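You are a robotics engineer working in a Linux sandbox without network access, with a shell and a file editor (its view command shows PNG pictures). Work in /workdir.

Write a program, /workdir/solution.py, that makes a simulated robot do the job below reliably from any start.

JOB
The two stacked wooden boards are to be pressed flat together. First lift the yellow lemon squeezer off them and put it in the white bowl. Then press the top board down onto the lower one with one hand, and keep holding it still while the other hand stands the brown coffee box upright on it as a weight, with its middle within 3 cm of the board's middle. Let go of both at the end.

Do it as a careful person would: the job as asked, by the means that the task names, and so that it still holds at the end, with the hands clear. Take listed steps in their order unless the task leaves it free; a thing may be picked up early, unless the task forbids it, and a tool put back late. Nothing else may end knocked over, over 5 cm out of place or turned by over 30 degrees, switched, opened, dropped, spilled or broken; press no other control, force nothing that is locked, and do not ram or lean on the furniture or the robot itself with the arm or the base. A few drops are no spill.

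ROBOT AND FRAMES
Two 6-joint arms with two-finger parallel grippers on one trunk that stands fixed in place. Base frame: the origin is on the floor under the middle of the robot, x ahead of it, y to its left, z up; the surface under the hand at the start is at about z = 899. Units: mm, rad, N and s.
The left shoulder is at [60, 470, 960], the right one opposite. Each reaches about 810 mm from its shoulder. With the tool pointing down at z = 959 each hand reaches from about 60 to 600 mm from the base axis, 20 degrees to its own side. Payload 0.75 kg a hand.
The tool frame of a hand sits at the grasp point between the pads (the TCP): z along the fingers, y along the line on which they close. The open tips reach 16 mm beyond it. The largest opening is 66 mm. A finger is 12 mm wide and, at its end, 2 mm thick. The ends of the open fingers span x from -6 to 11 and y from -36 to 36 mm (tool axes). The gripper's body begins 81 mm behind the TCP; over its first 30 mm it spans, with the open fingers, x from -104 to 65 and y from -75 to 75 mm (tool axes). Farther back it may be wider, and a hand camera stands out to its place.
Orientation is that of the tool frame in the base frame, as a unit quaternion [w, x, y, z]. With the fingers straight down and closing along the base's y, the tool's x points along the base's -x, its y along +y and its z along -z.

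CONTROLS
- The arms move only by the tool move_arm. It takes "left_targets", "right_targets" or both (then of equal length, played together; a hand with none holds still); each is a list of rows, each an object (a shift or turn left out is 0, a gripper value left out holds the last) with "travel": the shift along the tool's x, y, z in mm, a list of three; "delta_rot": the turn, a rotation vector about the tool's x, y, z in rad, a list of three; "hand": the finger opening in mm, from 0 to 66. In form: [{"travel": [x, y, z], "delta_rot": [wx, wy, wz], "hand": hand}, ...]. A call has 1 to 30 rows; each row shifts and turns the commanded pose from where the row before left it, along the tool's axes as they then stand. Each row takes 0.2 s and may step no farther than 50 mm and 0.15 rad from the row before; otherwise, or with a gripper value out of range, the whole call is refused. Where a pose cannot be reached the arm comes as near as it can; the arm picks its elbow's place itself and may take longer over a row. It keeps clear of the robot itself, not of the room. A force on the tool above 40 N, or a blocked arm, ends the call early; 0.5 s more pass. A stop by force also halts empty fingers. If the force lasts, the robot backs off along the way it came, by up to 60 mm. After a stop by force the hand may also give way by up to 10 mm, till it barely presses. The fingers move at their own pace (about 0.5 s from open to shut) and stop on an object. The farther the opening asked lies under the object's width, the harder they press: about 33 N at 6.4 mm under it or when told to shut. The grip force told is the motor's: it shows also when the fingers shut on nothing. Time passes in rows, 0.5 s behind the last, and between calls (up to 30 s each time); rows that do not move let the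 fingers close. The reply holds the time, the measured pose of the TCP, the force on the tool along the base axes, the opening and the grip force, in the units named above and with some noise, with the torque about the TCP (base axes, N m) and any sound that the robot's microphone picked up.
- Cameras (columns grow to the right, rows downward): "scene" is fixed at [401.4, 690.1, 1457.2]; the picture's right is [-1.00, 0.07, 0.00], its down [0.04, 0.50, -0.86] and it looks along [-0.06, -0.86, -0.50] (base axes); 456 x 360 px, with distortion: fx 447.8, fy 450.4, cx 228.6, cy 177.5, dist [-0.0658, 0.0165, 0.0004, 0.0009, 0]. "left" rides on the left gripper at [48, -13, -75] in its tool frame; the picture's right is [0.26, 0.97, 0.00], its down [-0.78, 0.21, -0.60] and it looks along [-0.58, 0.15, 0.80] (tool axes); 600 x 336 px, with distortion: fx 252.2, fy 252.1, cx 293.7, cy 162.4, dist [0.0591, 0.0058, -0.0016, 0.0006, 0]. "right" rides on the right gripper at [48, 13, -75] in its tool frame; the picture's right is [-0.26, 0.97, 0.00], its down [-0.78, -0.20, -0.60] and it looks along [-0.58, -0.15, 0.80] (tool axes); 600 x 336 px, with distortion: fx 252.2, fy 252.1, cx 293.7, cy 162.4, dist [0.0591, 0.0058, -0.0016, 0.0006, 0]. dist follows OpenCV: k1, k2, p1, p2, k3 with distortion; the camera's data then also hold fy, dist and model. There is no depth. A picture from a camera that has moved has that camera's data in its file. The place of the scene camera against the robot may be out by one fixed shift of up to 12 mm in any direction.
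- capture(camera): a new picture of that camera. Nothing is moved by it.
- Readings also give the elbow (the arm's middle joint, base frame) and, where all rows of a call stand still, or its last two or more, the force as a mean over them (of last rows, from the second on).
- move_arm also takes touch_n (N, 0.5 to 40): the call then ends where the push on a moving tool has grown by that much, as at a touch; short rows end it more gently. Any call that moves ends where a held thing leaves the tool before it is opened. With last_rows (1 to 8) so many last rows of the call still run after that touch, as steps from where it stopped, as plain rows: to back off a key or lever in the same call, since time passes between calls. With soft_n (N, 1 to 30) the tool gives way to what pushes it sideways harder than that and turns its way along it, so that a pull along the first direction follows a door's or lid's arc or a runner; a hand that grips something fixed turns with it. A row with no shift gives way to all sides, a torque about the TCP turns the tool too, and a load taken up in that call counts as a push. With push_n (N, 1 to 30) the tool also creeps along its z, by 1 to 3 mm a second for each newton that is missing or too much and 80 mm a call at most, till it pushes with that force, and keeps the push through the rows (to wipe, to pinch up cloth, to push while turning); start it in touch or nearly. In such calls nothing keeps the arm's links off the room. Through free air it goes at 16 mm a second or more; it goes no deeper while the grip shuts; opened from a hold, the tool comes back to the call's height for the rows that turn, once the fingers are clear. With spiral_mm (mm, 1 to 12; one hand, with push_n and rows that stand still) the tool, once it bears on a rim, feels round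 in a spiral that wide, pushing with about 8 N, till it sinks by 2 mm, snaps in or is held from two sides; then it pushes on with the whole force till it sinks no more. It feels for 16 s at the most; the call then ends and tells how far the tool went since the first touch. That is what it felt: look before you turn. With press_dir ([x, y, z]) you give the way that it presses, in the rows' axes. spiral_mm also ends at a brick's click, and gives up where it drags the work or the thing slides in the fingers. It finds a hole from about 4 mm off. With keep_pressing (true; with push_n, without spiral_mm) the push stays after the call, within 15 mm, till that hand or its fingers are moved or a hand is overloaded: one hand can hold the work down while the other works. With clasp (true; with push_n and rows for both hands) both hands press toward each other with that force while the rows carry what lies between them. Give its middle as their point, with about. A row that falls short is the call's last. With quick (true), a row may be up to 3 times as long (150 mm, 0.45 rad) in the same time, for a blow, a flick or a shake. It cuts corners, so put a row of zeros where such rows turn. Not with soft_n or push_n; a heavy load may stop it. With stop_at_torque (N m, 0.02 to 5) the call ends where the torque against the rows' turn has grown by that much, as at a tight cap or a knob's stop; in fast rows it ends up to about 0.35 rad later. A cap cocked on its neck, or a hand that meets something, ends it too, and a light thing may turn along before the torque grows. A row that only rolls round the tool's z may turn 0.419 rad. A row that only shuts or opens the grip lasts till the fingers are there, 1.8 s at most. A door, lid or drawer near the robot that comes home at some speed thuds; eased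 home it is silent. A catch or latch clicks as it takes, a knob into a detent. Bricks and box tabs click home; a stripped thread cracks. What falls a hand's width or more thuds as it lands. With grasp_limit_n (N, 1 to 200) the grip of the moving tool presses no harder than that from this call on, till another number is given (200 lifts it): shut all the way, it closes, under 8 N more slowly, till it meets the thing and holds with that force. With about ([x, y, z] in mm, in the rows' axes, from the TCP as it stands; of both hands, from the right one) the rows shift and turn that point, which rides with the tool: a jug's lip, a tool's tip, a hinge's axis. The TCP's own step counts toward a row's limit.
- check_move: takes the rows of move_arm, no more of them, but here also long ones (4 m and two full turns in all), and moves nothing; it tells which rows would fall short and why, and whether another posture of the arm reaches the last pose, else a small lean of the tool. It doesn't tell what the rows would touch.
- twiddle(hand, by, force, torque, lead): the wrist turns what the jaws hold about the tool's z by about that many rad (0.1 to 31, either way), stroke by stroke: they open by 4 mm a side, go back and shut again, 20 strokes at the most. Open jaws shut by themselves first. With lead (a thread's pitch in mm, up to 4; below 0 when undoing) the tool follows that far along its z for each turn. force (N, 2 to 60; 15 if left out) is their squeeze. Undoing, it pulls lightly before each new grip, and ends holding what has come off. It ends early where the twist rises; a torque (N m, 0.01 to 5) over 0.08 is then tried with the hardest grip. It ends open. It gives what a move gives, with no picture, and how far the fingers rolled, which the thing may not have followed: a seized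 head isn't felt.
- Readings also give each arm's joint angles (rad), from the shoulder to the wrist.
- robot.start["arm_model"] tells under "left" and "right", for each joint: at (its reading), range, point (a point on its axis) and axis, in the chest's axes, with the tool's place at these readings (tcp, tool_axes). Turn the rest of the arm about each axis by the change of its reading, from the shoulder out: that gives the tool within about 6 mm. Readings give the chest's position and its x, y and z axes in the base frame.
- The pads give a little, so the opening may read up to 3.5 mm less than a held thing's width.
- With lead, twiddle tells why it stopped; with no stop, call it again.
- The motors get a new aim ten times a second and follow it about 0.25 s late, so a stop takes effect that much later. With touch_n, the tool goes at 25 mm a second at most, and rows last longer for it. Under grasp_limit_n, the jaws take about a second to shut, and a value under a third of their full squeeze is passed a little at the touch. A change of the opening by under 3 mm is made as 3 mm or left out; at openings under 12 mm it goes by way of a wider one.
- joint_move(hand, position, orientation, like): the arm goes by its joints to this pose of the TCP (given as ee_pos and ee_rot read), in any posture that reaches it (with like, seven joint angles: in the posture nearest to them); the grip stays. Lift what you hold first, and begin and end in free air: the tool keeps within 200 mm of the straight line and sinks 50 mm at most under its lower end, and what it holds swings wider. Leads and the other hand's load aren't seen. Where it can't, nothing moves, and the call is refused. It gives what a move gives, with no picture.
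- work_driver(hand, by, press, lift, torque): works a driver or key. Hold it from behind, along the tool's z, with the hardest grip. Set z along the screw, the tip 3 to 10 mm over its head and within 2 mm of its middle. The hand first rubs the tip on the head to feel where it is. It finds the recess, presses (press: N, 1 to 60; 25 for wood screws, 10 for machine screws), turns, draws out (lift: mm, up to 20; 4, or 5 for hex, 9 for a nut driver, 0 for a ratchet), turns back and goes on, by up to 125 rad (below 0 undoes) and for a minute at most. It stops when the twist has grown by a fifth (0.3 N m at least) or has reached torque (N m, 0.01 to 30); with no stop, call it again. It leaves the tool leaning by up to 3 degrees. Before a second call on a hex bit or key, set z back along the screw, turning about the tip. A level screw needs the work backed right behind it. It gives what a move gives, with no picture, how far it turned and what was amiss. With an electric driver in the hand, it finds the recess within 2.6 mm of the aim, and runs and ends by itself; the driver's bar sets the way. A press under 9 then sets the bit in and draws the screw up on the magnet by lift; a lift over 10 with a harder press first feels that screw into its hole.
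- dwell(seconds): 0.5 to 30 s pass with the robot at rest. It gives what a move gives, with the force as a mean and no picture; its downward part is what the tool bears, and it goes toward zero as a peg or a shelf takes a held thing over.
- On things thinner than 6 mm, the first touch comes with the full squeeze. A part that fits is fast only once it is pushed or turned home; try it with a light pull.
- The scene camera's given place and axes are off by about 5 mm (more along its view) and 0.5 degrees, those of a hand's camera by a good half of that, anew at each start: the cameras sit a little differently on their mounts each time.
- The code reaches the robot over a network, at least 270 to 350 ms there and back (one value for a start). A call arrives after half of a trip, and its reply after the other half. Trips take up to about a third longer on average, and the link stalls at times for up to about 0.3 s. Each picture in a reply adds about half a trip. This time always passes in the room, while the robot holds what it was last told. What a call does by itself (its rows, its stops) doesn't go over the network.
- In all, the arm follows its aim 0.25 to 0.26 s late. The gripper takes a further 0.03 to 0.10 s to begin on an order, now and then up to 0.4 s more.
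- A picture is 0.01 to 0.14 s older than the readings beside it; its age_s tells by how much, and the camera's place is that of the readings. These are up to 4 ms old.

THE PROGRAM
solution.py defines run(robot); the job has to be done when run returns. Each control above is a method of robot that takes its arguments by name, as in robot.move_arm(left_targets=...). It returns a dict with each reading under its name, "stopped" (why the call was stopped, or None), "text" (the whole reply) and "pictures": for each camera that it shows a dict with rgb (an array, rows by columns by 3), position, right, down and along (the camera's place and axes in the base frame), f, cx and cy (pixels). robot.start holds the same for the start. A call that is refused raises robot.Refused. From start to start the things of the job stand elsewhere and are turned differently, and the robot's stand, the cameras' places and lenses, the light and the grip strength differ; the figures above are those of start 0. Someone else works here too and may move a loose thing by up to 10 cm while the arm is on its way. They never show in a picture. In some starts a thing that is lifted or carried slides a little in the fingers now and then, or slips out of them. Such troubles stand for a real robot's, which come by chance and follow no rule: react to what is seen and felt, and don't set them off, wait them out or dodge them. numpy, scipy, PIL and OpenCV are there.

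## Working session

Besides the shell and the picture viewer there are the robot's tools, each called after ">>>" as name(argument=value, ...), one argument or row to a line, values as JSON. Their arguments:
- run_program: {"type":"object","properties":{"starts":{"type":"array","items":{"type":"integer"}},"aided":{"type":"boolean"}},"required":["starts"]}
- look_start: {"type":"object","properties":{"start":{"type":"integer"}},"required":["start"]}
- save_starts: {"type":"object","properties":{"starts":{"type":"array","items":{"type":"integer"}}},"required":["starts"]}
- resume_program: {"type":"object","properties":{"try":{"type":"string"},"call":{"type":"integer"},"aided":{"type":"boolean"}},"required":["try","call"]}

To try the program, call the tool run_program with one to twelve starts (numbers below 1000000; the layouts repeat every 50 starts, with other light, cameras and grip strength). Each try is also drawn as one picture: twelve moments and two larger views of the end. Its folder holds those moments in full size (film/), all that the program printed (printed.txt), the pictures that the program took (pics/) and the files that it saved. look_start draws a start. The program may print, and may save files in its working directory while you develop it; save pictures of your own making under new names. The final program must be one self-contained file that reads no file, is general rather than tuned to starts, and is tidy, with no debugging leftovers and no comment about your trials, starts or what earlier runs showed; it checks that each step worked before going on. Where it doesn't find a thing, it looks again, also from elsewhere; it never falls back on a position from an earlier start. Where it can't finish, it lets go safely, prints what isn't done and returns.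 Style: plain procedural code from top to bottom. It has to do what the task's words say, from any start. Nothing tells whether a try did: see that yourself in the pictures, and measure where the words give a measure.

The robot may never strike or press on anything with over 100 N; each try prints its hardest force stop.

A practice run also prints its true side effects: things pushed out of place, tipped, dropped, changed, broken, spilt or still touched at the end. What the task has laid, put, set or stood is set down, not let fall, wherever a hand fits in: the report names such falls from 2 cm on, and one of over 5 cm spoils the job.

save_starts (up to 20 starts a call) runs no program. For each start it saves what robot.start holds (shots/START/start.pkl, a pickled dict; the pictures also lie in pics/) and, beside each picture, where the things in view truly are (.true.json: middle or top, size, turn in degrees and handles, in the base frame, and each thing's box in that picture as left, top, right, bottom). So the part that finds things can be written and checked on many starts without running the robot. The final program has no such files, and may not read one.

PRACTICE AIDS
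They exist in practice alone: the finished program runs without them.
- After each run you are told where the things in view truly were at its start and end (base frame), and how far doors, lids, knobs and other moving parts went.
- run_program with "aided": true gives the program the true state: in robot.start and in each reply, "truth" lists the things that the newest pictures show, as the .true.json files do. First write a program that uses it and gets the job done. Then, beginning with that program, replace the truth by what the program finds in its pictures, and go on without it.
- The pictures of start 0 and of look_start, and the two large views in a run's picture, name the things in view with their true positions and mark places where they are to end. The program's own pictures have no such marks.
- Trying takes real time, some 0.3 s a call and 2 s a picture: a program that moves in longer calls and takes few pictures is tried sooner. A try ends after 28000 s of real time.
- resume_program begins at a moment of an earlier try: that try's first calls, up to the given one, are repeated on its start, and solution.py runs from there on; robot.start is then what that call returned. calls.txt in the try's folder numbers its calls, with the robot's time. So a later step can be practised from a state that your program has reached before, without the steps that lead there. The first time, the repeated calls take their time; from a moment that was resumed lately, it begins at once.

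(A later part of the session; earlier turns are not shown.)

View /tmp/sheet.png

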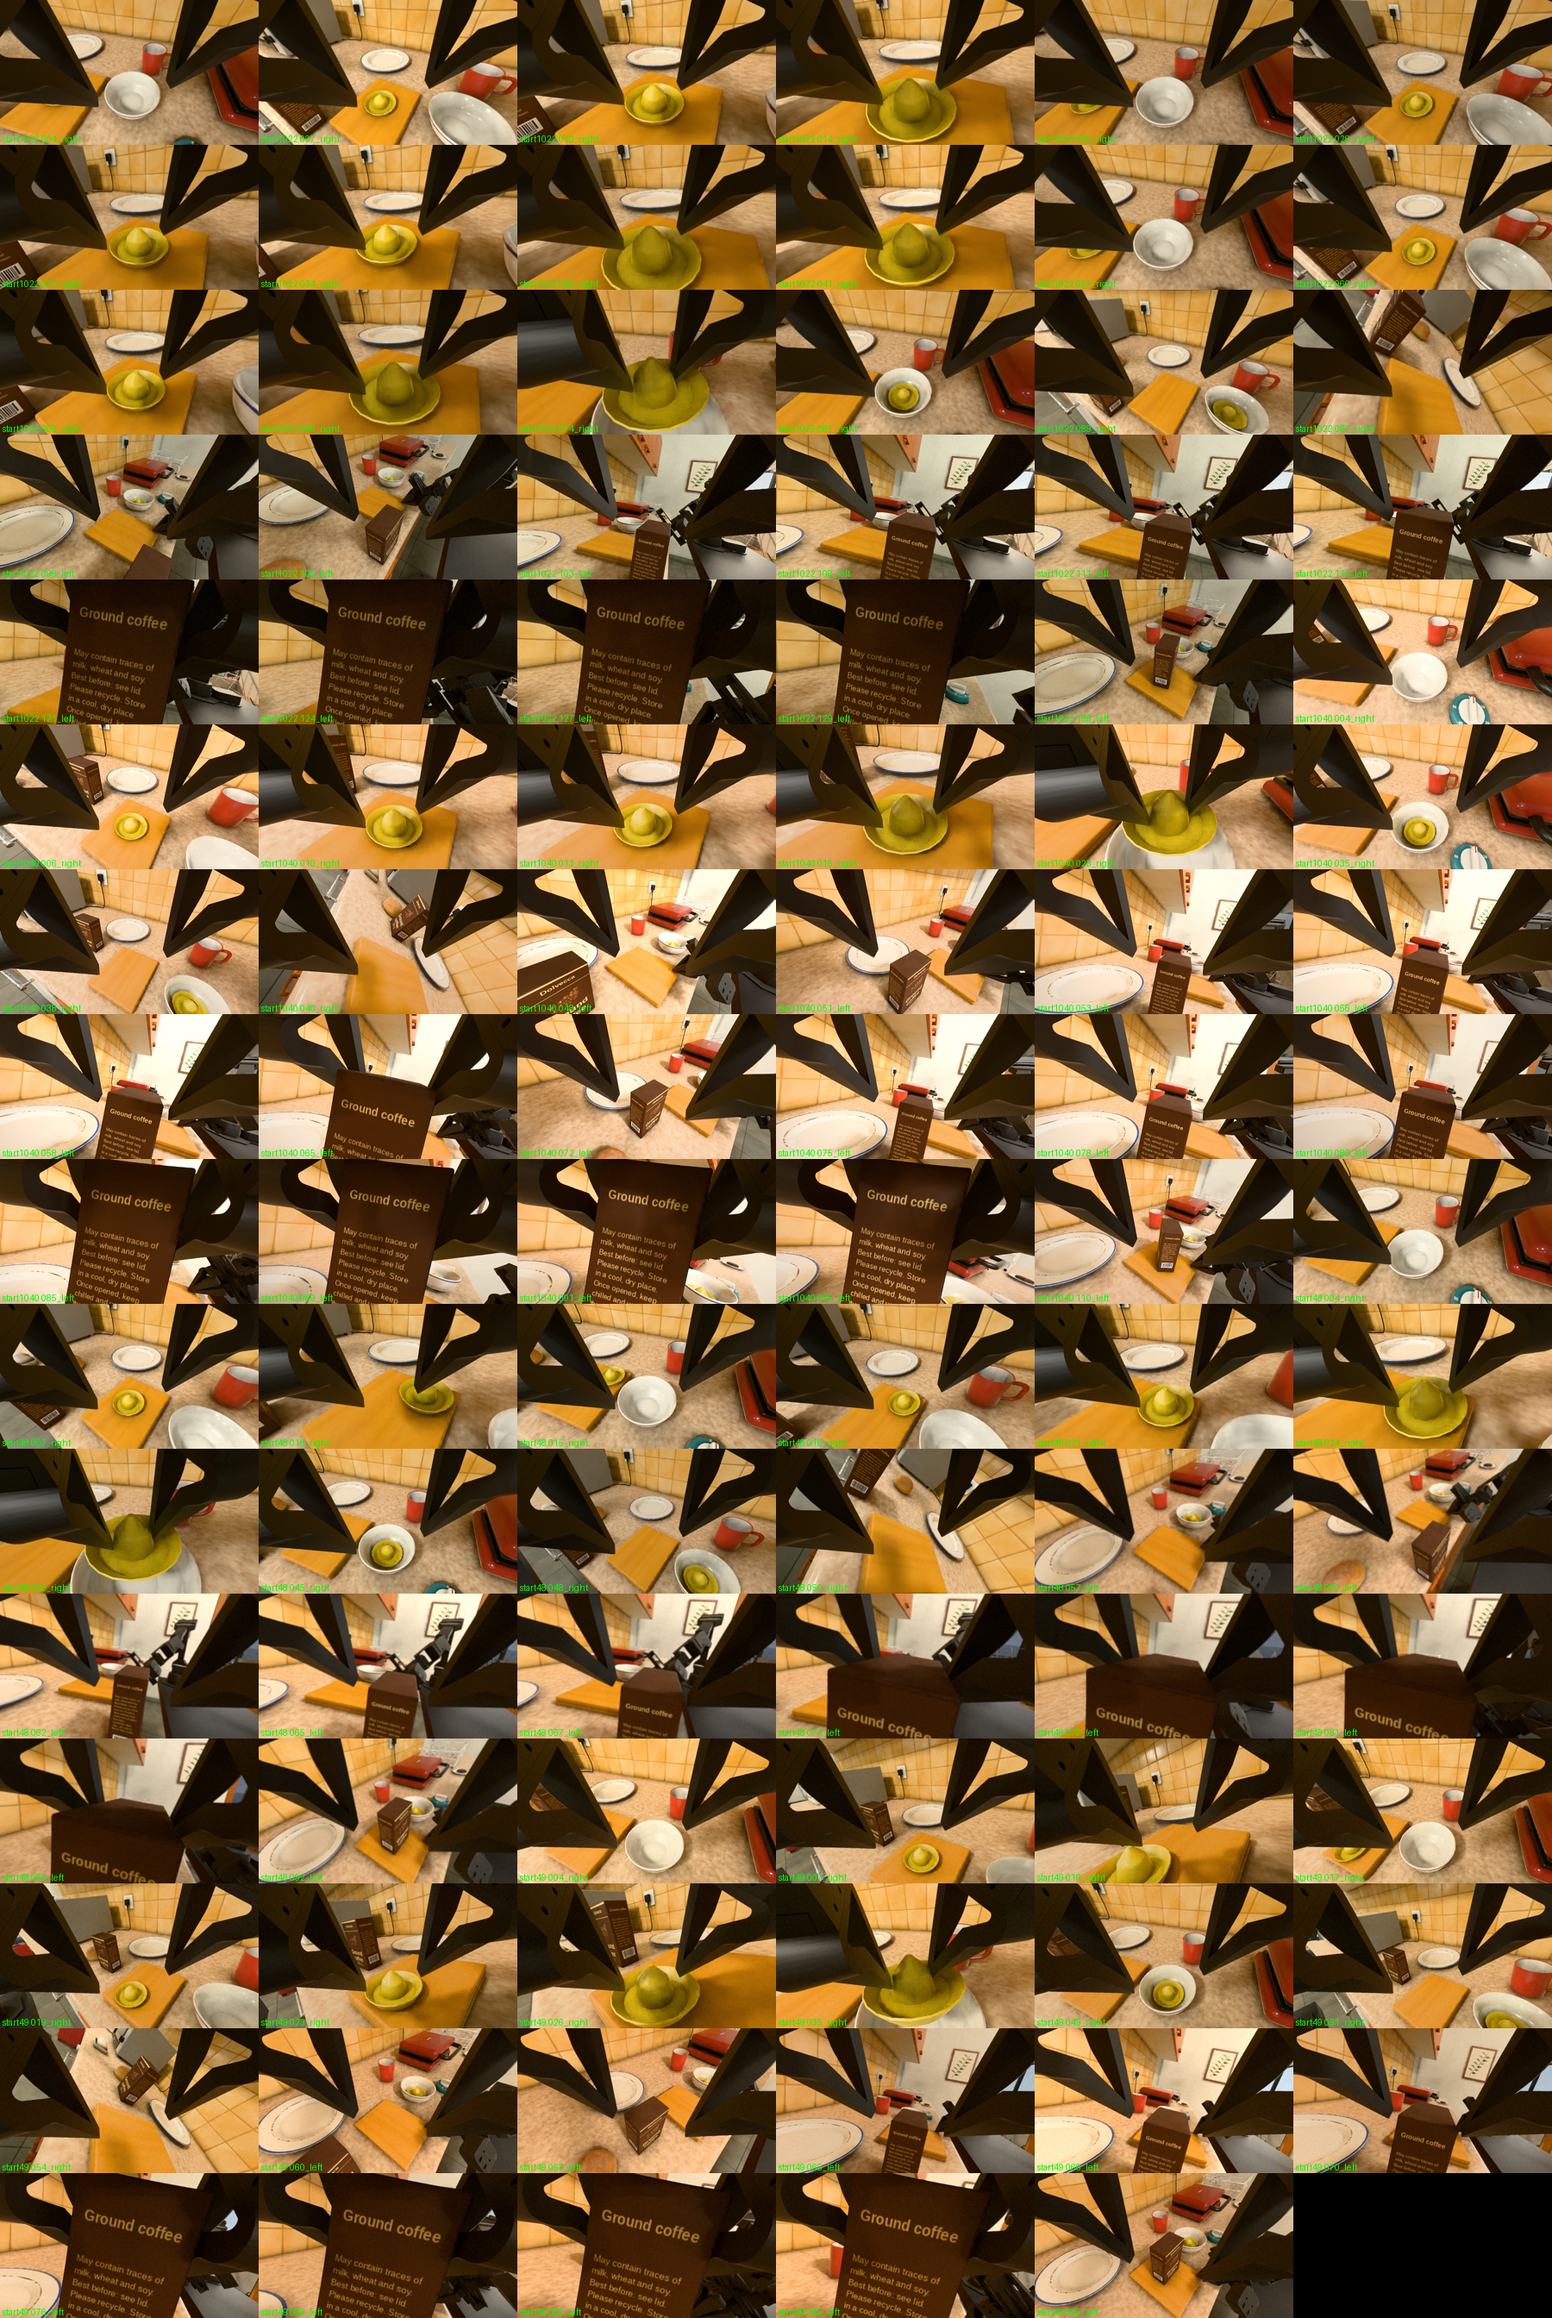

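View /tmp/ends.png

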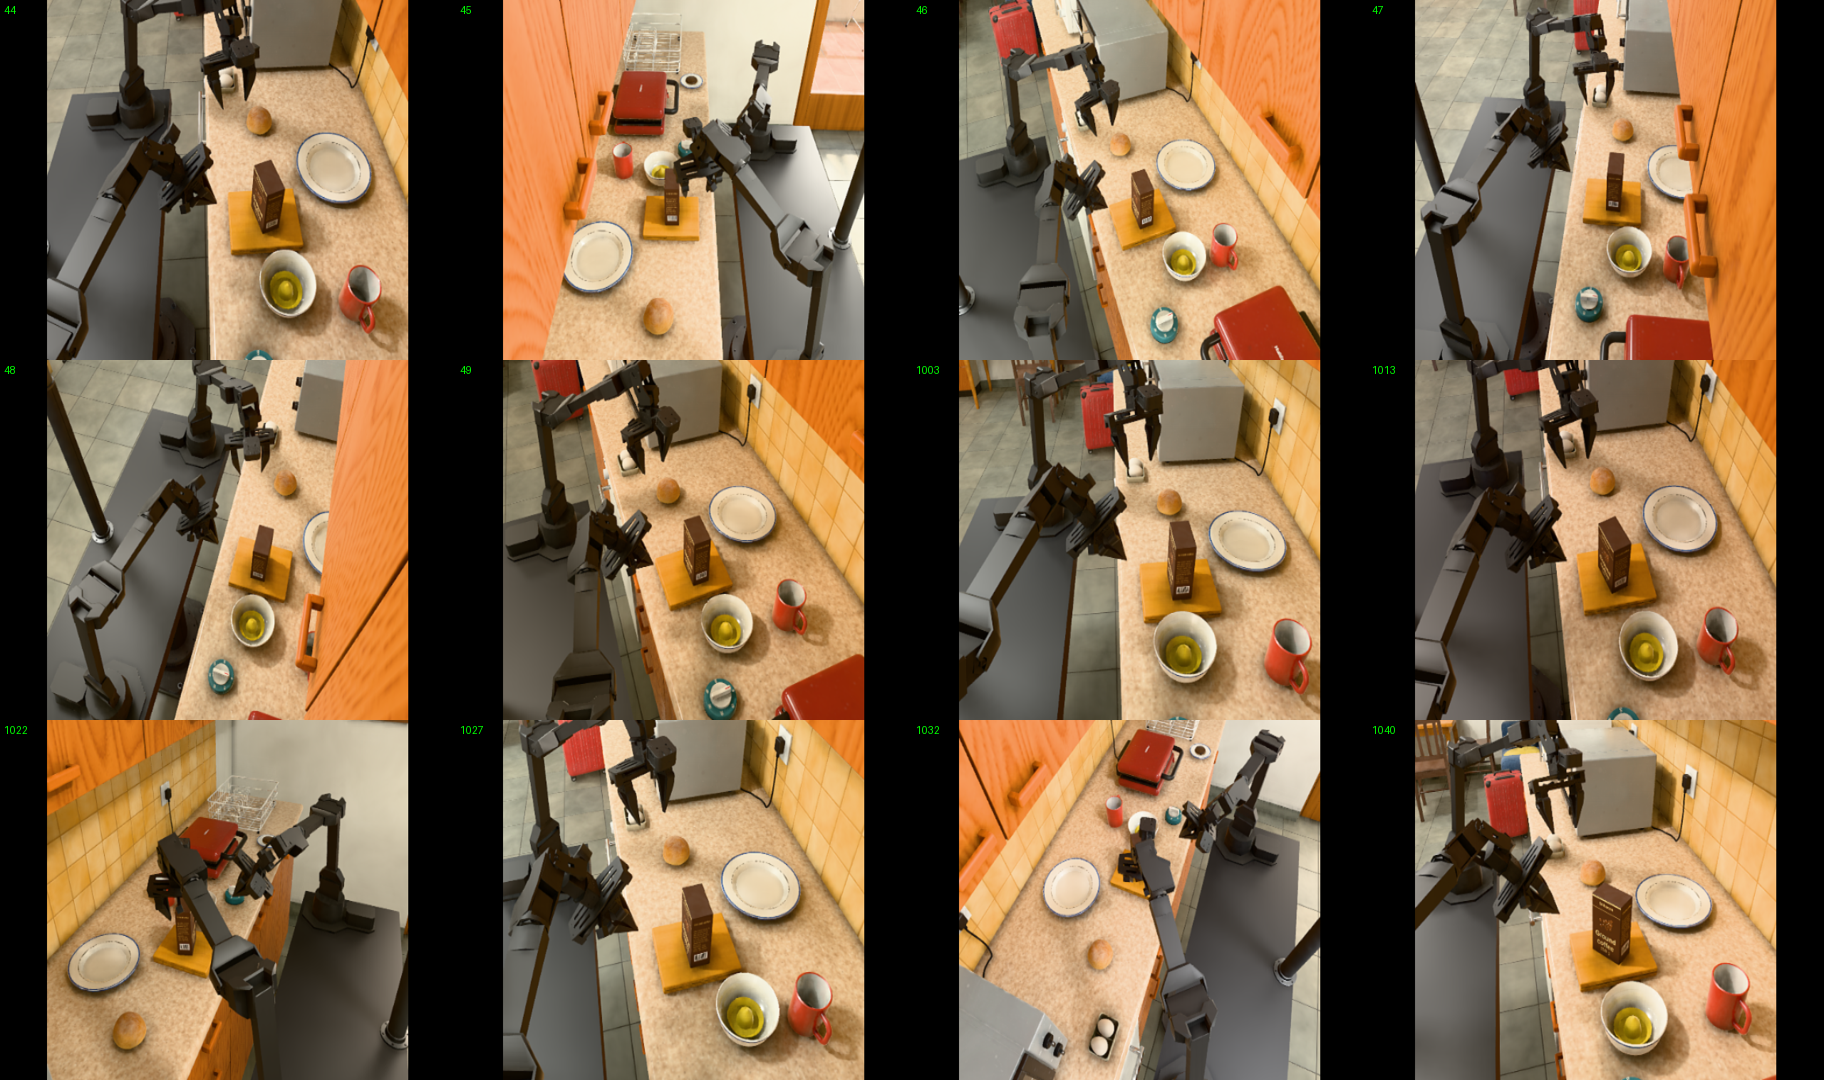

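>>> run_program(
  starts=[2001,2006,2009,2016,2020,2025,2029,2034,2037,2041,2044,2048],
)

```text
start 2001: the program ran to its end; ended at 165 s after 93 calls; force stops 0; side effects: none; picture: runs/043_start2001/film.png
truly, at the start (base frame, mm): lemon squeezer middle [440.0, 0.0, 942.0], turned 90.0 degrees; cereal bowl middle [476.0, -184.0, 930.0], turned 9.0 degrees; wooden board middle [440.0, 0.0, 918.0], turned 180.0 degrees; ground coffee box middle [413.0, 218.0, 970.0], turned 90.0 degrees; wooden board middle [440.0, 0.0, 906.0], turned 180.0 degrees; kitchen timer dial middle [388.0, -330.0, 932.0], turned to 0.0 degrees (shut 0.0, open 327.0); kitchen timer middle [388.0, -330.0, 912.0], turned -90.0 degrees; bread roll middle [468.0, 330.0, 923.0]; red mug middle [650.0, -229.0, 946.0], turned -85.0 degrees
truly, at the end (base frame, mm): lemon squeezer middle [476.0, -185.0, 925.0], turned 78.0 degrees; cereal bowl middle [476.0, -184.0, 930.0], turned 9.0 degrees; wooden board middle [442.0, 2.0, 918.0], turned -180.0 degrees; ground coffee box middle [439.0, -3.0, 994.0], turned 93.0 degrees; wooden board middle [441.0, 1.0, 906.0], turned -180.0 degrees; kitchen timer dial middle [388.0, -330.0, 932.0], turned to 0.0 degrees (shut 0.0, open 327.0); kitchen timer middle [388.0, -330.0, 912.0], turned -90.0 degrees; bread roll middle [468.0, 330.0, 923.0]; red mug middle [650.0, -229.0, 946.0], turned -85.0 degrees; dinner plate middle [688.0, 150.0, 912.0], turned -93.0 degrees
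truly, parts that move: kitchen timer dial turns from 0 (shut) to 327 (open) degrees: 0 at the start, 0 to 0 on the way, 0 at the end; mini oven temperature dial turns from 0 (shut) to 270 (open) degrees: -0 at the start, -0 to -0 on the way, -0 at the end; mini oven timer dial turns from 0 (shut) to 270 (open) degrees: -0 at the start, -0 to -0 on the way, -0 at the end; dishwasher start button slides from 0 (shut) to 2 (open) mm: -0 at the start, -0 to -0 on the way, -0 at the end; sandwich press plate turns from 0 (shut) to 100 (open) degrees: -0 at the start, -0 to -0 on the way, -0 at the end; cloth drawer slides from 0 (shut) to 408 (open) mm: -0 at the start, -0 to -0 on the way, -0 at the end

start 2006: the program ran to its end; ended at 125 s after 71 calls; force stops 0; side effects: none; picture: runs/043_start2006/film.png
truly, at the start (base frame, mm): lemon squeezer middle [440.0, 0.0, 942.0], turned 90.0 degrees; cereal bowl middle [457.0, -186.0, 930.0], turned 166.0 degrees; wooden board middle [440.0, 0.0, 918.0], turned 180.0 degrees; ground coffee box middle [379.0, 240.0, 970.0], turned 90.0 degrees; wooden board middle [440.0, 0.0, 906.0], turned 180.0 degrees; kitchen timer dial middle [388.0, -330.0, 932.0], turned to 0.0 degrees (shut 0.0, open 327.0); bread roll middle [468.0, 330.0, 923.0]; kitchen timer middle [388.0, -330.0, 912.0], turned -90.0 degrees; egg middle [361.0, 510.0, 924.0], turned -121.0 degrees; red mug middle [650.0, -229.0, 946.0], turned -85.0 degrees
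truly, at the end (base frame, mm): lemon squeezer middle [455.0, -186.0, 925.0], turned 73.0 degrees; cereal bowl middle [456.0, -186.0, 930.0], turned 166.0 degrees; wooden board middle [442.0, 2.0, 918.0], turned -180.0 degrees; ground coffee box middle [451.0, -2.0, 994.0], turned 86.0 degrees; wooden board middle [441.0, 1.0, 906.0], turned -180.0 degrees; bread roll middle [468.0, 330.0, 923.0]; kitchen timer dial middle [388.0, -330.0, 932.0], turned to 0.0 degrees (shut 0.0, open 327.0); kitchen timer middle [388.0, -330.0, 912.0], turned -90.0 degrees; dinner plate middle [688.0, 150.0, 912.0], turned -93.0 degrees; red mug middle [650.0, -229.0, 946.0], turned -85.0 degrees; cloth drawer middle [512.0, 155.0, 737.0], slid to -0.0 (shut 0.0, open 408.0)
truly, parts that move: kitchen timer dial turns from 0 (shut) to 327 (open) degrees: 0 at the start, 0 to 0 on the way, 0 at the end; dishwasher start button slides from 0 (shut) to 2 (open) mm: -0 at the start, -0 to -0 on the way, -0 at the end; sandwich press plate turns from 0 (shut) to 100 (open) degrees: -0 at the start, -0 to -0 on the way, -0 at the end; mini oven timer dial turns from 0 (shut) to 270 (open) degrees: -0 at the start, -0 to -0 on the way, -0 at the end; cloth drawer slides from 0 (shut) to 408 (open) mm: -0 at the start, -0 to -0 on the way, -0 at the end

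start 2009: the program ran to its end; ended at 127 s after 75 calls; force stops 0; side effects: none; picture: runs/043_start2009/film.png
truly, at the start (base frame, mm): lemon squeezer middle [490.0, 0.0, 942.0], turned 90.0 degrees; cereal bowl middle [510.0, -200.0, 930.0], turned 90.0 degrees; wooden board middle [490.0, 0.0, 918.0], turned 180.0 degrees; ground coffee box middle [564.0, 205.0, 970.0], turned 90.0 degrees; wooden board middle [490.0, 0.0, 906.0], turned 180.0 degrees; kitchen timer dial middle [438.0, -330.0, 932.0], turned to 0.0 degrees (shut 0.0, open 327.0); kitchen timer middle [438.0, -330.0, 912.0], turned -90.0 degrees; bread roll middle [518.0, 330.0, 923.0]
truly, at the end (base frame, mm): lemon squeezer middle [501.0, -205.0, 930.0], turned 75.0 degrees; cereal bowl middle [509.0, -201.0, 930.0], turned 90.0 degrees; wooden board middle [491.0, 1.0, 918.0], turned 180.0 degrees; ground coffee box middle [504.0, -1.0, 994.0], turned 115.0 degrees; wooden board middle [491.0, 0.0, 906.0], turned 180.0 degrees; bread roll middle [518.0, 330.0, 923.0]; kitchen timer dial middle [438.0, -330.0, 932.0], turned to 0.0 degrees (shut 0.0, open 327.0); kitchen timer middle [438.0, -330.0, 912.0], turned -90.0 degrees; dinner plate middle [738.0, 150.0, 912.0], turned -93.0 degrees; red mug middle [700.0, -229.0, 946.0], turned -85.0 degrees
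truly, parts that move: kitchen timer dial turns from 0 (shut) to 327 (open) degrees: 0 at the start, 0 to 0 on the way, 0 at the end; dishwasher start button slides from 0 (shut) to 2 (open) mm: -0 at the start, -0 to -0 on the way, -0 at the end; mini oven timer dial turns from 0 (shut) to 270 (open) degrees: -0 at the start, -0 to -0 on the way, -0 at the end; sandwich press plate turns from 0 (shut) to 100 (open) degrees: -0 at the start, -0 to -0 on the way, -0 at the end; cloth drawer slides from 0 (shut) to 408 (open) mm: -0 at the start, -0 to -0 on the way, -0 at the end

start 2016: the program ran to its end; ended at 120 s after 69 calls; force stops 0; side effects: none; picture: runs/043_start2016/film.png
truly, at the start (base frame, mm): lemon squeezer middle [440.0, 0.0, 942.0], turned 90.0 degrees; cereal bowl middle [502.0, -183.0, 930.0], turned 168.0 degrees; wooden board middle [440.0, 0.0, 918.0], turned 180.0 degrees; ground coffee box middle [504.0, 220.0, 970.0], turned 90.0 degrees; wooden board middle [440.0, 0.0, 906.0], turned 180.0 degrees; kitchen timer dial middle [388.0, -330.0, 932.0], turned to 0.0 degrees (shut 0.0, open 327.0); kitchen timer middle [388.0, -330.0, 912.0], turned -90.0 degrees; bread roll middle [468.0, 330.0, 923.0]; red mug middle [650.0, -229.0, 946.0], turned -85.0 degrees
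truly, at the end (base frame, mm): lemon squeezer middle [503.0, -182.0, 925.0], turned 72.0 degrees; cereal bowl middle [503.0, -183.0, 930.0], turned 168.0 degrees; wooden board middle [441.0, 1.0, 918.0], turned -180.0 degrees; ground coffee box middle [432.0, -4.0, 994.0], turned 92.0 degrees; wooden board middle [441.0, 0.0, 906.0], turned -180.0 degrees; kitchen timer dial middle [388.0, -330.0, 932.0], turned to 0.0 degrees (shut 0.0, open 327.0); kitchen timer middle [388.0, -330.0, 912.0], turned -90.0 degrees; bread roll middle [468.0, 330.0, 923.0]; red mug middle [650.0, -229.0, 946.0], turned -85.0 degrees; dinner plate middle [688.0, 150.0, 912.0], turned -93.0 degrees
truly, parts that move: kitchen timer dial turns from 0 (shut) to 327 (open) degrees: 0 at the start, 0 to 0 on the way, 0 at the end; mini oven temperature dial turns from 0 (shut) to 270 (open) degrees: 0 at the start, 0 to 0 on the way, 0 at the end; dishwasher start button slides from 0 (shut) to 2 (open) mm: -0 at the start, -0 to -0 on the way, -0 at the end; sandwich press plate turns from 0 (shut) to 100 (open) degrees: -0 at the start, -0 to -0 on the way, -0 at the end; mini oven timer dial turns from 0 (shut) to 270 (open) degrees: -0 at the start, -0 to -0 on the way, -0 at the end; cloth drawer slides from 0 (shut) to 408 (open) mm: -0 at the start, -0 to -0 on the way, -0 at the end

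start 2020: the program ran to its end; ended at 222 s after 138 calls; force stops 0; side effects: none; picture: runs/043_start2020/film.png
truly, at the start (base frame, mm): lemon squeezer middle [440.0, 0.0, 942.0], turned 90.0 degrees; cereal bowl middle [471.0, -183.0, 930.0], turned 73.0 degrees; wooden board middle [440.0, 0.0, 918.0], turned -180.0 degrees; ground coffee box middle [322.0, 177.0, 970.0], turned 90.0 degrees; wooden board middle [440.0, 0.0, 906.0], turned -180.0 degrees; kitchen timer dial middle [388.0, -330.0, 932.0], turned to 0.0 degrees (shut 0.0, open 327.0); kitchen timer middle [388.0, -330.0, 912.0], turned -90.0 degrees; bread roll middle [468.0, 330.0, 923.0]; red mug middle [650.0, -228.0, 946.0], turned -85.0 degrees
truly, at the end (base frame, mm): lemon squeezer middle [475.0, -197.0, 925.0], turned 48.0 degrees; cereal bowl middle [476.0, -196.0, 930.0], turned 72.0 degrees; wooden board middle [442.0, 9.0, 918.0], turned -179.0 degrees; ground coffee box middle [436.0, -4.0, 994.0], turned 94.0 degrees; wooden board middle [441.0, 3.0, 906.0], turned -180.0 degrees; kitchen timer dial middle [388.0, -330.0, 932.0], turned to 0.0 degrees (shut 0.0, open 327.0); kitchen timer middle [388.0, -330.0, 912.0], turned -90.0 degrees; bread roll middle [468.0, 330.0, 923.0]; red mug middle [650.0, -228.0, 946.0], turned -85.0 degrees; dinner plate middle [688.0, 150.0, 912.0], turned -93.0 degrees
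truly, parts that move: kitchen timer dial turns from 0 (shut) to 327 (open) degrees: 0 at the start, 0 to 0 on the way, 0 at the end; mini oven timer dial turns from 0 (shut) to 270 (open) degrees: -0 at the start, -0 to -0 on the way, -0 at the end; dishwasher start button slides from 0 (shut) to 2 (open) mm: -0 at the start, -0 to -0 on the way, -0 at the end; sandwich press plate turns from 0 (shut) to 100 (open) degrees: -0 at the start, -0 to -0 on the way, -0 at the end; cloth drawer slides from 0 (shut) to 408 (open) mm: -0 at the start, -0 to -0 on the way, -0 at the end

start 2025: the program ran to its end; ended at 115 s after 68 calls; force stops 0; side effects: none; picture: runs/043_start2025/film.png
truly, at the start (base frame, mm): lemon squeezer middle [440.0, 0.0, 942.0], turned 90.0 degrees; cereal bowl middle [464.0, -180.0, 930.0], turned 180.0 degrees; wooden board middle [440.0, 0.0, 918.0], turned 180.0 degrees; ground coffee box middle [484.0, 145.0, 970.0], turned 90.0 degrees; kitchen timer dial middle [388.0, -330.0, 932.0], turned to 0.0 degrees (shut 0.0, open 327.0); wooden board middle [440.0, 0.0, 906.0], turned 180.0 degrees; kitchen timer middle [388.0, -330.0, 912.0], turned -90.0 degrees; bread roll middle [468.0, 330.0, 923.0]; red mug middle [650.0, -229.0, 946.0], turned -85.0 degrees
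truly, at the end (base frame, mm): lemon squeezer middle [464.0, -180.0, 925.0], turned 75.0 degrees; cereal bowl middle [464.0, -180.0, 930.0], turned 180.0 degrees; wooden board middle [442.0, 1.0, 918.0], turned -180.0 degrees; ground coffee box middle [444.0, 1.0, 994.0], turned 90.0 degrees; wooden board middle [441.0, 1.0, 906.0], turned -180.0 degrees; bread roll middle [468.0, 330.0, 923.0]; kitchen timer dial middle [388.0, -330.0, 932.0], turned to 0.0 degrees (shut 0.0, open 327.0); kitchen timer middle [388.0, -330.0, 912.0], turned -90.0 degrees; dinner plate middle [688.0, 150.0, 912.0], turned -93.0 degrees; red mug middle [650.0, -229.0, 946.0], turned -85.0 degrees; egg middle [361.0, 510.0, 924.0], turned -121.0 degrees
truly, parts that move: kitchen timer dial turns from 0 (shut) to 327 (open) degrees: 0 at the start, 0 to 0 on the way, 0 at the end; mini oven temperature dial turns from 0 (shut) to 270 (open) degrees: 0 at the start, 0 to 0 on the way, 0 at the end; mini oven timer dial turns from 0 (shut) to 270 (open) degrees: -0 at the start, -0 to -0 on the way, -0 at the end; dishwasher start button slides from 0 (shut) to 2 (open) mm: -0 at the start, -0 to -0 on the way, -0 at the end; sandwich press plate turns from 0 (shut) to 100 (open) degrees: -0 at the start, -0 to -0 on the way, -0 at the end; cloth drawer slides from 0 (shut) to 408 (open) mm: -0 at the start, -0 to -0 on the way, -0 at the end

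start 2029: the program ran to its end; ended at 118 s after 67 calls; force stops 0; side effects: none; picture: runs/043_start2029/film.png
truly, at the start (base frame, mm): lemon squeezer middle [440.0, 0.0, 942.0], turned 90.0 degrees; cereal bowl middle [371.0, -185.0, 930.0], turned 167.0 degrees; wooden board middle [440.0, 0.0, 918.0], turned 180.0 degrees; ground coffee box middle [397.0, 143.0, 970.0], turned 90.0 degrees; wooden board middle [440.0, 0.0, 906.0], turned 180.0 degrees; kitchen timer dial middle [388.0, -330.0, 932.0], turned to 0.0 degrees (shut 0.0, open 327.0); kitchen timer middle [388.0, -330.0, 912.0], turned -90.0 degrees; bread roll middle [468.0, 330.0, 923.0]; red mug middle [650.0, -229.0, 946.0], turned -85.0 degrees; egg middle [361.0, 510.0, 924.0], turned -121.0 degrees
truly, at the end (base frame, mm): lemon squeezer middle [369.0, -184.0, 925.0], turned 81.0 degrees; cereal bowl middle [370.0, -183.0, 930.0], turned 166.0 degrees; wooden board middle [441.0, 2.0, 918.0], turned -180.0 degrees; ground coffee box middle [435.0, -5.0, 994.0], turned 90.0 degrees; wooden board middle [441.0, 1.0, 906.0], turned -180.0 degrees; bread roll middle [468.0, 330.0, 923.0]; kitchen timer dial middle [388.0, -330.0, 932.0], turned to 0.0 degrees (shut 0.0, open 327.0); kitchen timer middle [388.0, -330.0, 912.0], turned -90.0 degrees; dinner plate middle [688.0, 150.0, 912.0], turned -93.0 degrees; red mug middle [650.0, -229.0, 946.0], turned -85.0 degrees; egg middle [361.0, 510.0, 924.0], turned -121.0 degrees; cloth drawer middle [512.0, 155.0, 737.0], slid to -0.0 (shut 0.0, open 408.0)
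truly, parts that move: kitchen timer dial turns from 0 (shut) to 327 (open) degrees: 0 at the start, 0 to 0 on the way, 0 at the end; mini oven temperature dial turns from 0 (shut) to 270 (open) degrees: -0 at the start, -0 to -0 on the way, -0 at the end; dishwasher start button slides from 0 (shut) to 2 (open) mm: -0 at the start, -0 to -0 on the way, -0 at the end; cloth drawer slides from 0 (shut) to 408 (open) mm: -0 at the start, -0 to -0 on the way, -0 at the end; sandwich press plate turns from 0 (shut) to 100 (open) degrees: -0 at the start, -0 to -0 on the way, -0 at the end; mini oven timer dial turns from 0 (shut) to 270 (open) degrees: -0 at the start, -0 to -0 on the way, -0 at the end

start 2034: the program ran to its end; ended at 118 s after 66 calls; force stops 0; side effects: none; picture: runs/043_start2034/film.png
truly, at the start (base frame, mm): lemon squeezer middle [490.0, -50.0, 942.0], turned 90.0 degrees; cereal bowl middle [510.0, -250.0, 930.0], turned 90.0 degrees; wooden board middle [490.0, -50.0, 918.0], turned 180.0 degrees; ground coffee box middle [531.0, 151.0, 970.0], turned 90.0 degrees; kitchen timer dial middle [438.0, -380.0, 932.0], turned to 0.0 degrees (shut 0.0, open 327.0); wooden board middle [490.0, -50.0, 906.0], turned 180.0 degrees; kitchen timer middle [438.0, -380.0, 912.0], turned -90.0 degrees; bread roll middle [518.0, 280.0, 923.0]; red mug middle [700.0, -279.0, 946.0], turned -85.0 degrees; egg middle [411.0, 460.0, 924.0], turned -121.0 degrees
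truly, at the end (base frame, mm): lemon squeezer middle [509.0, -250.0, 925.0], turned 72.0 degrees; cereal bowl middle [510.0, -250.0, 930.0], turned 90.0 degrees; wooden board middle [492.0, -48.0, 918.0], turned -180.0 degrees; ground coffee box middle [491.0, -53.0, 994.0], turned 127.0 degrees; wooden board middle [491.0, -49.0, 906.0], turned -180.0 degrees; bread roll middle [518.0, 280.0, 923.0]; kitchen timer dial middle [438.0, -380.0, 932.0], turned to 0.0 degrees (shut 0.0, open 327.0); kitchen timer middle [438.0, -380.0, 912.0], turned -90.0 degrees; dinner plate middle [738.0, 100.0, 912.0], turned -93.0 degrees; red mug middle [700.0, -279.0, 946.0], turned -85.0 degrees
truly, parts that move: kitchen timer dial turns from 0 (shut) to 327 (open) degrees: 0 at the start, 0 to 0 on the way, 0 at the end; dishwasher start button slides from 0 (shut) to 2 (open) mm: -0 at the start, -0 to -0 on the way, -0 at the end; sandwich press plate turns from 0 (shut) to 100 (open) degrees: -0 at the start, -0 to -0 on the way, -0 at the end; cloth drawer slides from 0 (shut) to 408 (open) mm: -0 at the start, -0 to -0 on the way, -0 at the end

start 2037: the program ran to its end; ended at 213 s after 125 calls; force stops 0; side effects: none; picture: runs/043_start2037/film.png
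truly, at the start (base frame, mm): lemon squeezer middle [440.0, 0.0, 942.0], turned 90.0 degrees; cereal bowl middle [435.0, -181.0, 930.0], turned 84.0 degrees; wooden board middle [440.0, 0.0, 918.0], turned 180.0 degrees; ground coffee box middle [450.0, 207.0, 970.0], turned 90.0 degrees; wooden board middle [440.0, 0.0, 906.0], turned 180.0 degrees; kitchen timer dial middle [388.0, -330.0, 932.0], turned to 0.0 degrees (shut 0.0, open 327.0); kitchen timer middle [388.0, -330.0, 912.0], turned -90.0 degrees; bread roll middle [468.0, 330.0, 923.0]; red mug middle [650.0, -229.0, 946.0], turned -85.0 degrees
truly, at the end (base frame, mm): lemon squeezer middle [437.0, -181.0, 925.0], turned 75.0 degrees; cereal bowl middle [436.0, -181.0, 930.0], turned 84.0 degrees; wooden board middle [442.0, 1.0, 918.0], turned -180.0 degrees; ground coffee box middle [450.0, 1.0, 994.0], turned 92.0 degrees; wooden board middle [441.0, 0.0, 906.0], turned -180.0 degrees; kitchen timer dial middle [388.0, -330.0, 932.0], turned to 0.0 degrees (shut 0.0, open 327.0); kitchen timer middle [388.0, -330.0, 912.0], turned -90.0 degrees; red mug middle [650.0, -229.0, 946.0], turned -85.0 degrees; dinner plate middle [688.0, 150.0, 912.0], turned -93.0 degrees
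truly, parts that move: kitchen timer dial turns from 0 (shut) to 327 (open) degrees: 0 at the start, 0 to 0 on the way, 0 at the end; dishwasher start button slides from 0 (shut) to 2 (open) mm: -0 at the start, -0 to -0 on the way, -0 at the end; sandwich press plate turns from 0 (shut) to 100 (open) degrees: -0 at the start, -0 to -0 on the way, -0 at the end; cloth drawer slides from 0 (shut) to 408 (open) mm: -0 at the start, -0 to -0 on the way, -0 at the end; mini oven timer dial turns from 0 (shut) to 270 (open) degrees: -0 at the start, -0 to -0 on the way, -0 at the end

start 2041: the program ran to its end; ended at 138 s after 80 calls; force stops 0; side effects: none; picture: runs/043_start2041/film.png
truly, at the start (base frame, mm): lemon squeezer middle [440.0, -50.0, 942.0], turned 90.0 degrees; cereal bowl middle [460.0, -250.0, 930.0], turned 90.0 degrees; wooden board middle [440.0, -50.0, 918.0], turned 180.0 degrees; ground coffee box middle [360.0, 231.0, 970.0], turned 90.0 degrees; wooden board middle [440.0, -50.0, 906.0], turned 180.0 degrees; bread roll middle [468.0, 280.0, 923.0]; kitchen timer dial middle [388.0, -380.0, 932.0], turned to 0.0 degrees (shut 0.0, open 327.0); kitchen timer middle [388.0, -380.0, 912.0], turned -90.0 degrees; egg middle [361.0, 460.0, 924.0], turned -121.0 degrees; small egg tray middle [358.0, 480.0, 911.0], turned -90.0 degrees; red mug middle [650.0, -279.0, 946.0], turned -85.0 degrees
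truly, at the end (base frame, mm): lemon squeezer middle [458.0, -249.0, 925.0], turned 71.0 degrees; cereal bowl middle [459.0, -250.0, 930.0], turned 90.0 degrees; wooden board middle [441.0, -48.0, 918.0], turned 180.0 degrees; ground coffee box middle [442.0, -50.0, 994.0], turned 101.0 degrees; wooden board middle [441.0, -49.0, 906.0], turned 180.0 degrees; bread roll middle [468.0, 280.0, 923.0]; kitchen timer dial middle [388.0, -380.0, 932.0], turned to 0.0 degrees (shut 0.0, open 327.0); kitchen timer middle [388.0, -380.0, 912.0], turned -90.0 degrees; dinner plate middle [688.0, 100.0, 912.0], turned -93.0 degrees; egg middle [361.0, 460.0, 924.0], turned -121.0 degrees; red mug middle [650.0, -279.0, 946.0], turned -85.0 degrees; cloth drawer middle [512.0, 105.0, 737.0], slid to -0.0 (shut 0.0, open 408.0); small egg tray middle [358.0, 480.0, 911.0], turned -90.0 degrees
truly, parts that move: kitchen timer dial turns from 0 (shut) to 327 (open) degrees: 0 at the start, 0 to 0 on the way, 0 at the end; mini oven temperature dial turns from 0 (shut) to 270 (open) degrees: 0 at the start, 0 to 0 on the way, 0 at the end; mini oven timer dial turns from 0 (shut) to 270 (open) degrees: -0 at the start, -0 to -0 on the way, -0 at the end; dishwasher start button slides from 0 (shut) to 2 (open) mm: -0 at the start, -0 to -0 on the way, -0 at the end; sandwich press plate turns from 0 (shut) to 100 (open) degrees: -0 at the start, -0 to -0 on the way, -0 at the end; cloth drawer slides from 0 (shut) to 408 (open) mm: -0 at the start, -0 to -0 on the way, -0 at the end; dishwasher program dial turns from 0 (shut) to 240 (open) degrees: 0 at the start, 0 to 0 on the way, 0 at the end

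start 2044: the program ran to its end; ended at 118 s after 68 calls; force stops 0; side effects: none; picture: runs/043_start2044/film.png
truly, at the start (base frame, mm): lemon squeezer middle [490.0, 0.0, 942.0], turned 90.0 degrees; cereal bowl middle [527.0, -176.0, 930.0], turned -78.0 degrees; wooden board middle [490.0, 0.0, 918.0], turned 180.0 degrees; ground coffee box middle [368.0, 184.0, 970.0], turned 90.0 degrees; wooden board middle [490.0, 0.0, 906.0], turned 180.0 degrees; kitchen timer dial middle [438.0, -330.0, 932.0], turned to 0.0 degrees (shut 0.0, open 327.0); kitchen timer middle [438.0, -330.0, 912.0], turned -90.0 degrees; bread roll middle [518.0, 330.0, 923.0]
truly, at the end (base frame, mm): lemon squeezer middle [525.0, -175.0, 925.0], turned 78.0 degrees; cereal bowl middle [526.0, -175.0, 930.0], turned -77.0 degrees; wooden board middle [491.0, 2.0, 918.0], turned -180.0 degrees; ground coffee box middle [492.0, -1.0, 994.0], turned 107.0 degrees; wooden board middle [491.0, 1.0, 906.0], turned -180.0 degrees; bread roll middle [518.0, 330.0, 923.0]; kitchen timer dial middle [438.0, -330.0, 932.0], turned to 0.0 degrees (shut 0.0, open 327.0); kitchen timer middle [438.0, -330.0, 912.0], turned -90.0 degrees; dinner plate middle [738.0, 150.0, 912.0], turned -93.0 degrees; red mug middle [700.0, -229.0, 946.0], turned -85.0 degrees; egg middle [411.0, 510.0, 924.0], turned -121.0 degrees; cloth drawer middle [562.0, 155.0, 737.0], slid to -0.0 (shut 0.0, open 408.0); small egg tray middle [408.0, 530.0, 911.0], turned -90.0 degrees
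truly, parts that move: kitchen timer dial turns from 0 (shut) to 327 (open) degrees: 0 at the start, 0 to 0 on the way, 0 at the end; mini oven temperature dial turns from 0 (shut) to 270 (open) degrees: -0 at the start, -0 to -0 on the way, -0 at the end; dishwasher start button slides from 0 (shut) to 2 (open) mm: -0 at the start, -0 to -0 on the way, -0 at the end; mini oven timer dial turns from 0 (shut) to 270 (open) degrees: -0 at the start, -0 to -0 on the way, -0 at the end; sandwich press plate turns from 0 (shut) to 100 (open) degrees: -0 at the start, -0 to -0 on the way, -0 at the end; cloth drawer slides from 0 (shut) to 408 (open) mm: -0 at the start, -0 to -0 on the way, -0 at the end

start 2048: the program ran to its end; ended at 119 s after 70 calls; force stops 0; side effects: none; picture: runs/043_start2048/film.png
truly, at the start (base frame, mm): lemon squeezer middle [440.0, 0.0, 942.0], turned 90.0 degrees; cereal bowl middle [451.0, -178.0, 930.0], turned 178.0 degrees; wooden board middle [440.0, 0.0, 918.0], turned 180.0 degrees; ground coffee box middle [299.0, 172.0, 970.0], turned 90.0 degrees; wooden board middle [440.0, 0.0, 906.0], turned 180.0 degrees; kitchen timer dial middle [388.0, -330.0, 932.0], turned to 0.0 degrees (shut 0.0, open 327.0); kitchen timer middle [388.0, -330.0, 912.0], turned -90.0 degrees; bread roll middle [468.0, 330.0, 923.0]; red mug middle [650.0, -229.0, 946.0], turned -85.0 degrees
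truly, at the end (base frame, mm): lemon squeezer middle [450.0, -177.0, 925.0], turned 77.0 degrees; cereal bowl middle [451.0, -177.0, 930.0], turned 178.0 degrees; wooden board middle [442.0, 2.0, 918.0], turned -180.0 degrees; ground coffee box middle [434.0, -5.0, 994.0], turned 90.0 degrees; wooden board middle [442.0, 1.0, 906.0], turned -180.0 degrees; kitchen timer dial middle [388.0, -330.0, 932.0], turned to 0.0 degrees (shut 0.0, open 327.0); kitchen timer middle [388.0, -330.0, 912.0], turned -90.0 degrees; dinner plate middle [688.0, 150.0, 912.0], turned -93.0 degrees; red mug middle [650.0, -229.0, 946.0], turned -85.0 degrees; cloth drawer middle [512.0, 155.0, 737.0], slid to -0.0 (shut 0.0, open 408.0)
truly, parts that move: kitchen timer dial turns from 0 (shut) to 327 (open) degrees: 0 at the start, 0 to 0 on the way, 0 at the end; dishwasher start button slides from 0 (shut) to 2 (open) mm: -0 at the start, -0 to -0 on the way, -0 at the end; sandwich press plate turns from 0 (shut) to 100 (open) degrees: -0 at the start, -0 to -0 on the way, -0 at the end; cloth drawer slides from 0 (shut) to 408 (open) mm: -0 at the start, -0 to -0 on the way, -0 at the end
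```

```bash
cd /workdir && cat runs/043_start*/printed.txt | wc -c && python - <<'EOF'
from PIL import Image,ImageDraw
import glob,os
ims=[]
for s,cam in ((2009,'right'),(2020,'right'),(2037,''),(2001,''),(2041,'')):
    for f in sorted(glob.glob('runs/043_start%d/pics/*%s.png'%(s,cam))):
        if os.path.basename(f).startswith('000') or 'scene' in f: continue
        im=Image.open(f).convert('RGB').rotate(180).resize((200,112));ImageDraw.Draw(im).text((3,100),'%d %s'%(s,os.path.basename(f)[:5]),fill=(0,255,0));ims.append(im)
n=9;S=Image.new('RGB',(200*n,112*((len(ims)+n-1)//n)))
for i,im in enumerate(ims): S.paste(im,(200*(i%n),112*(i//n)))
S.save('/tmp/sheet.png');print(S.size)
ss=[2001,2006,2009,2016,2020,2025,2029,2034,2037,2041,2044,2048]
S=Image.new('RGB',(400*4,360*3))
for i,s in enumerate(ss):
    im=Image.open(sorted(glob.glob('runs/043_start%d/film/*.png'%s))[-1]).convert('RGB').resize((456,360)).crop((28,0,428,360));ImageDraw.Draw(im).text((24,4),str(s),fill=(0,255,0));S.paste(im,(400*(i%4),360*(i//4)))
S.save('/tmp/ends.png')
EOF
```

```text
0
(1800, 1456)
```

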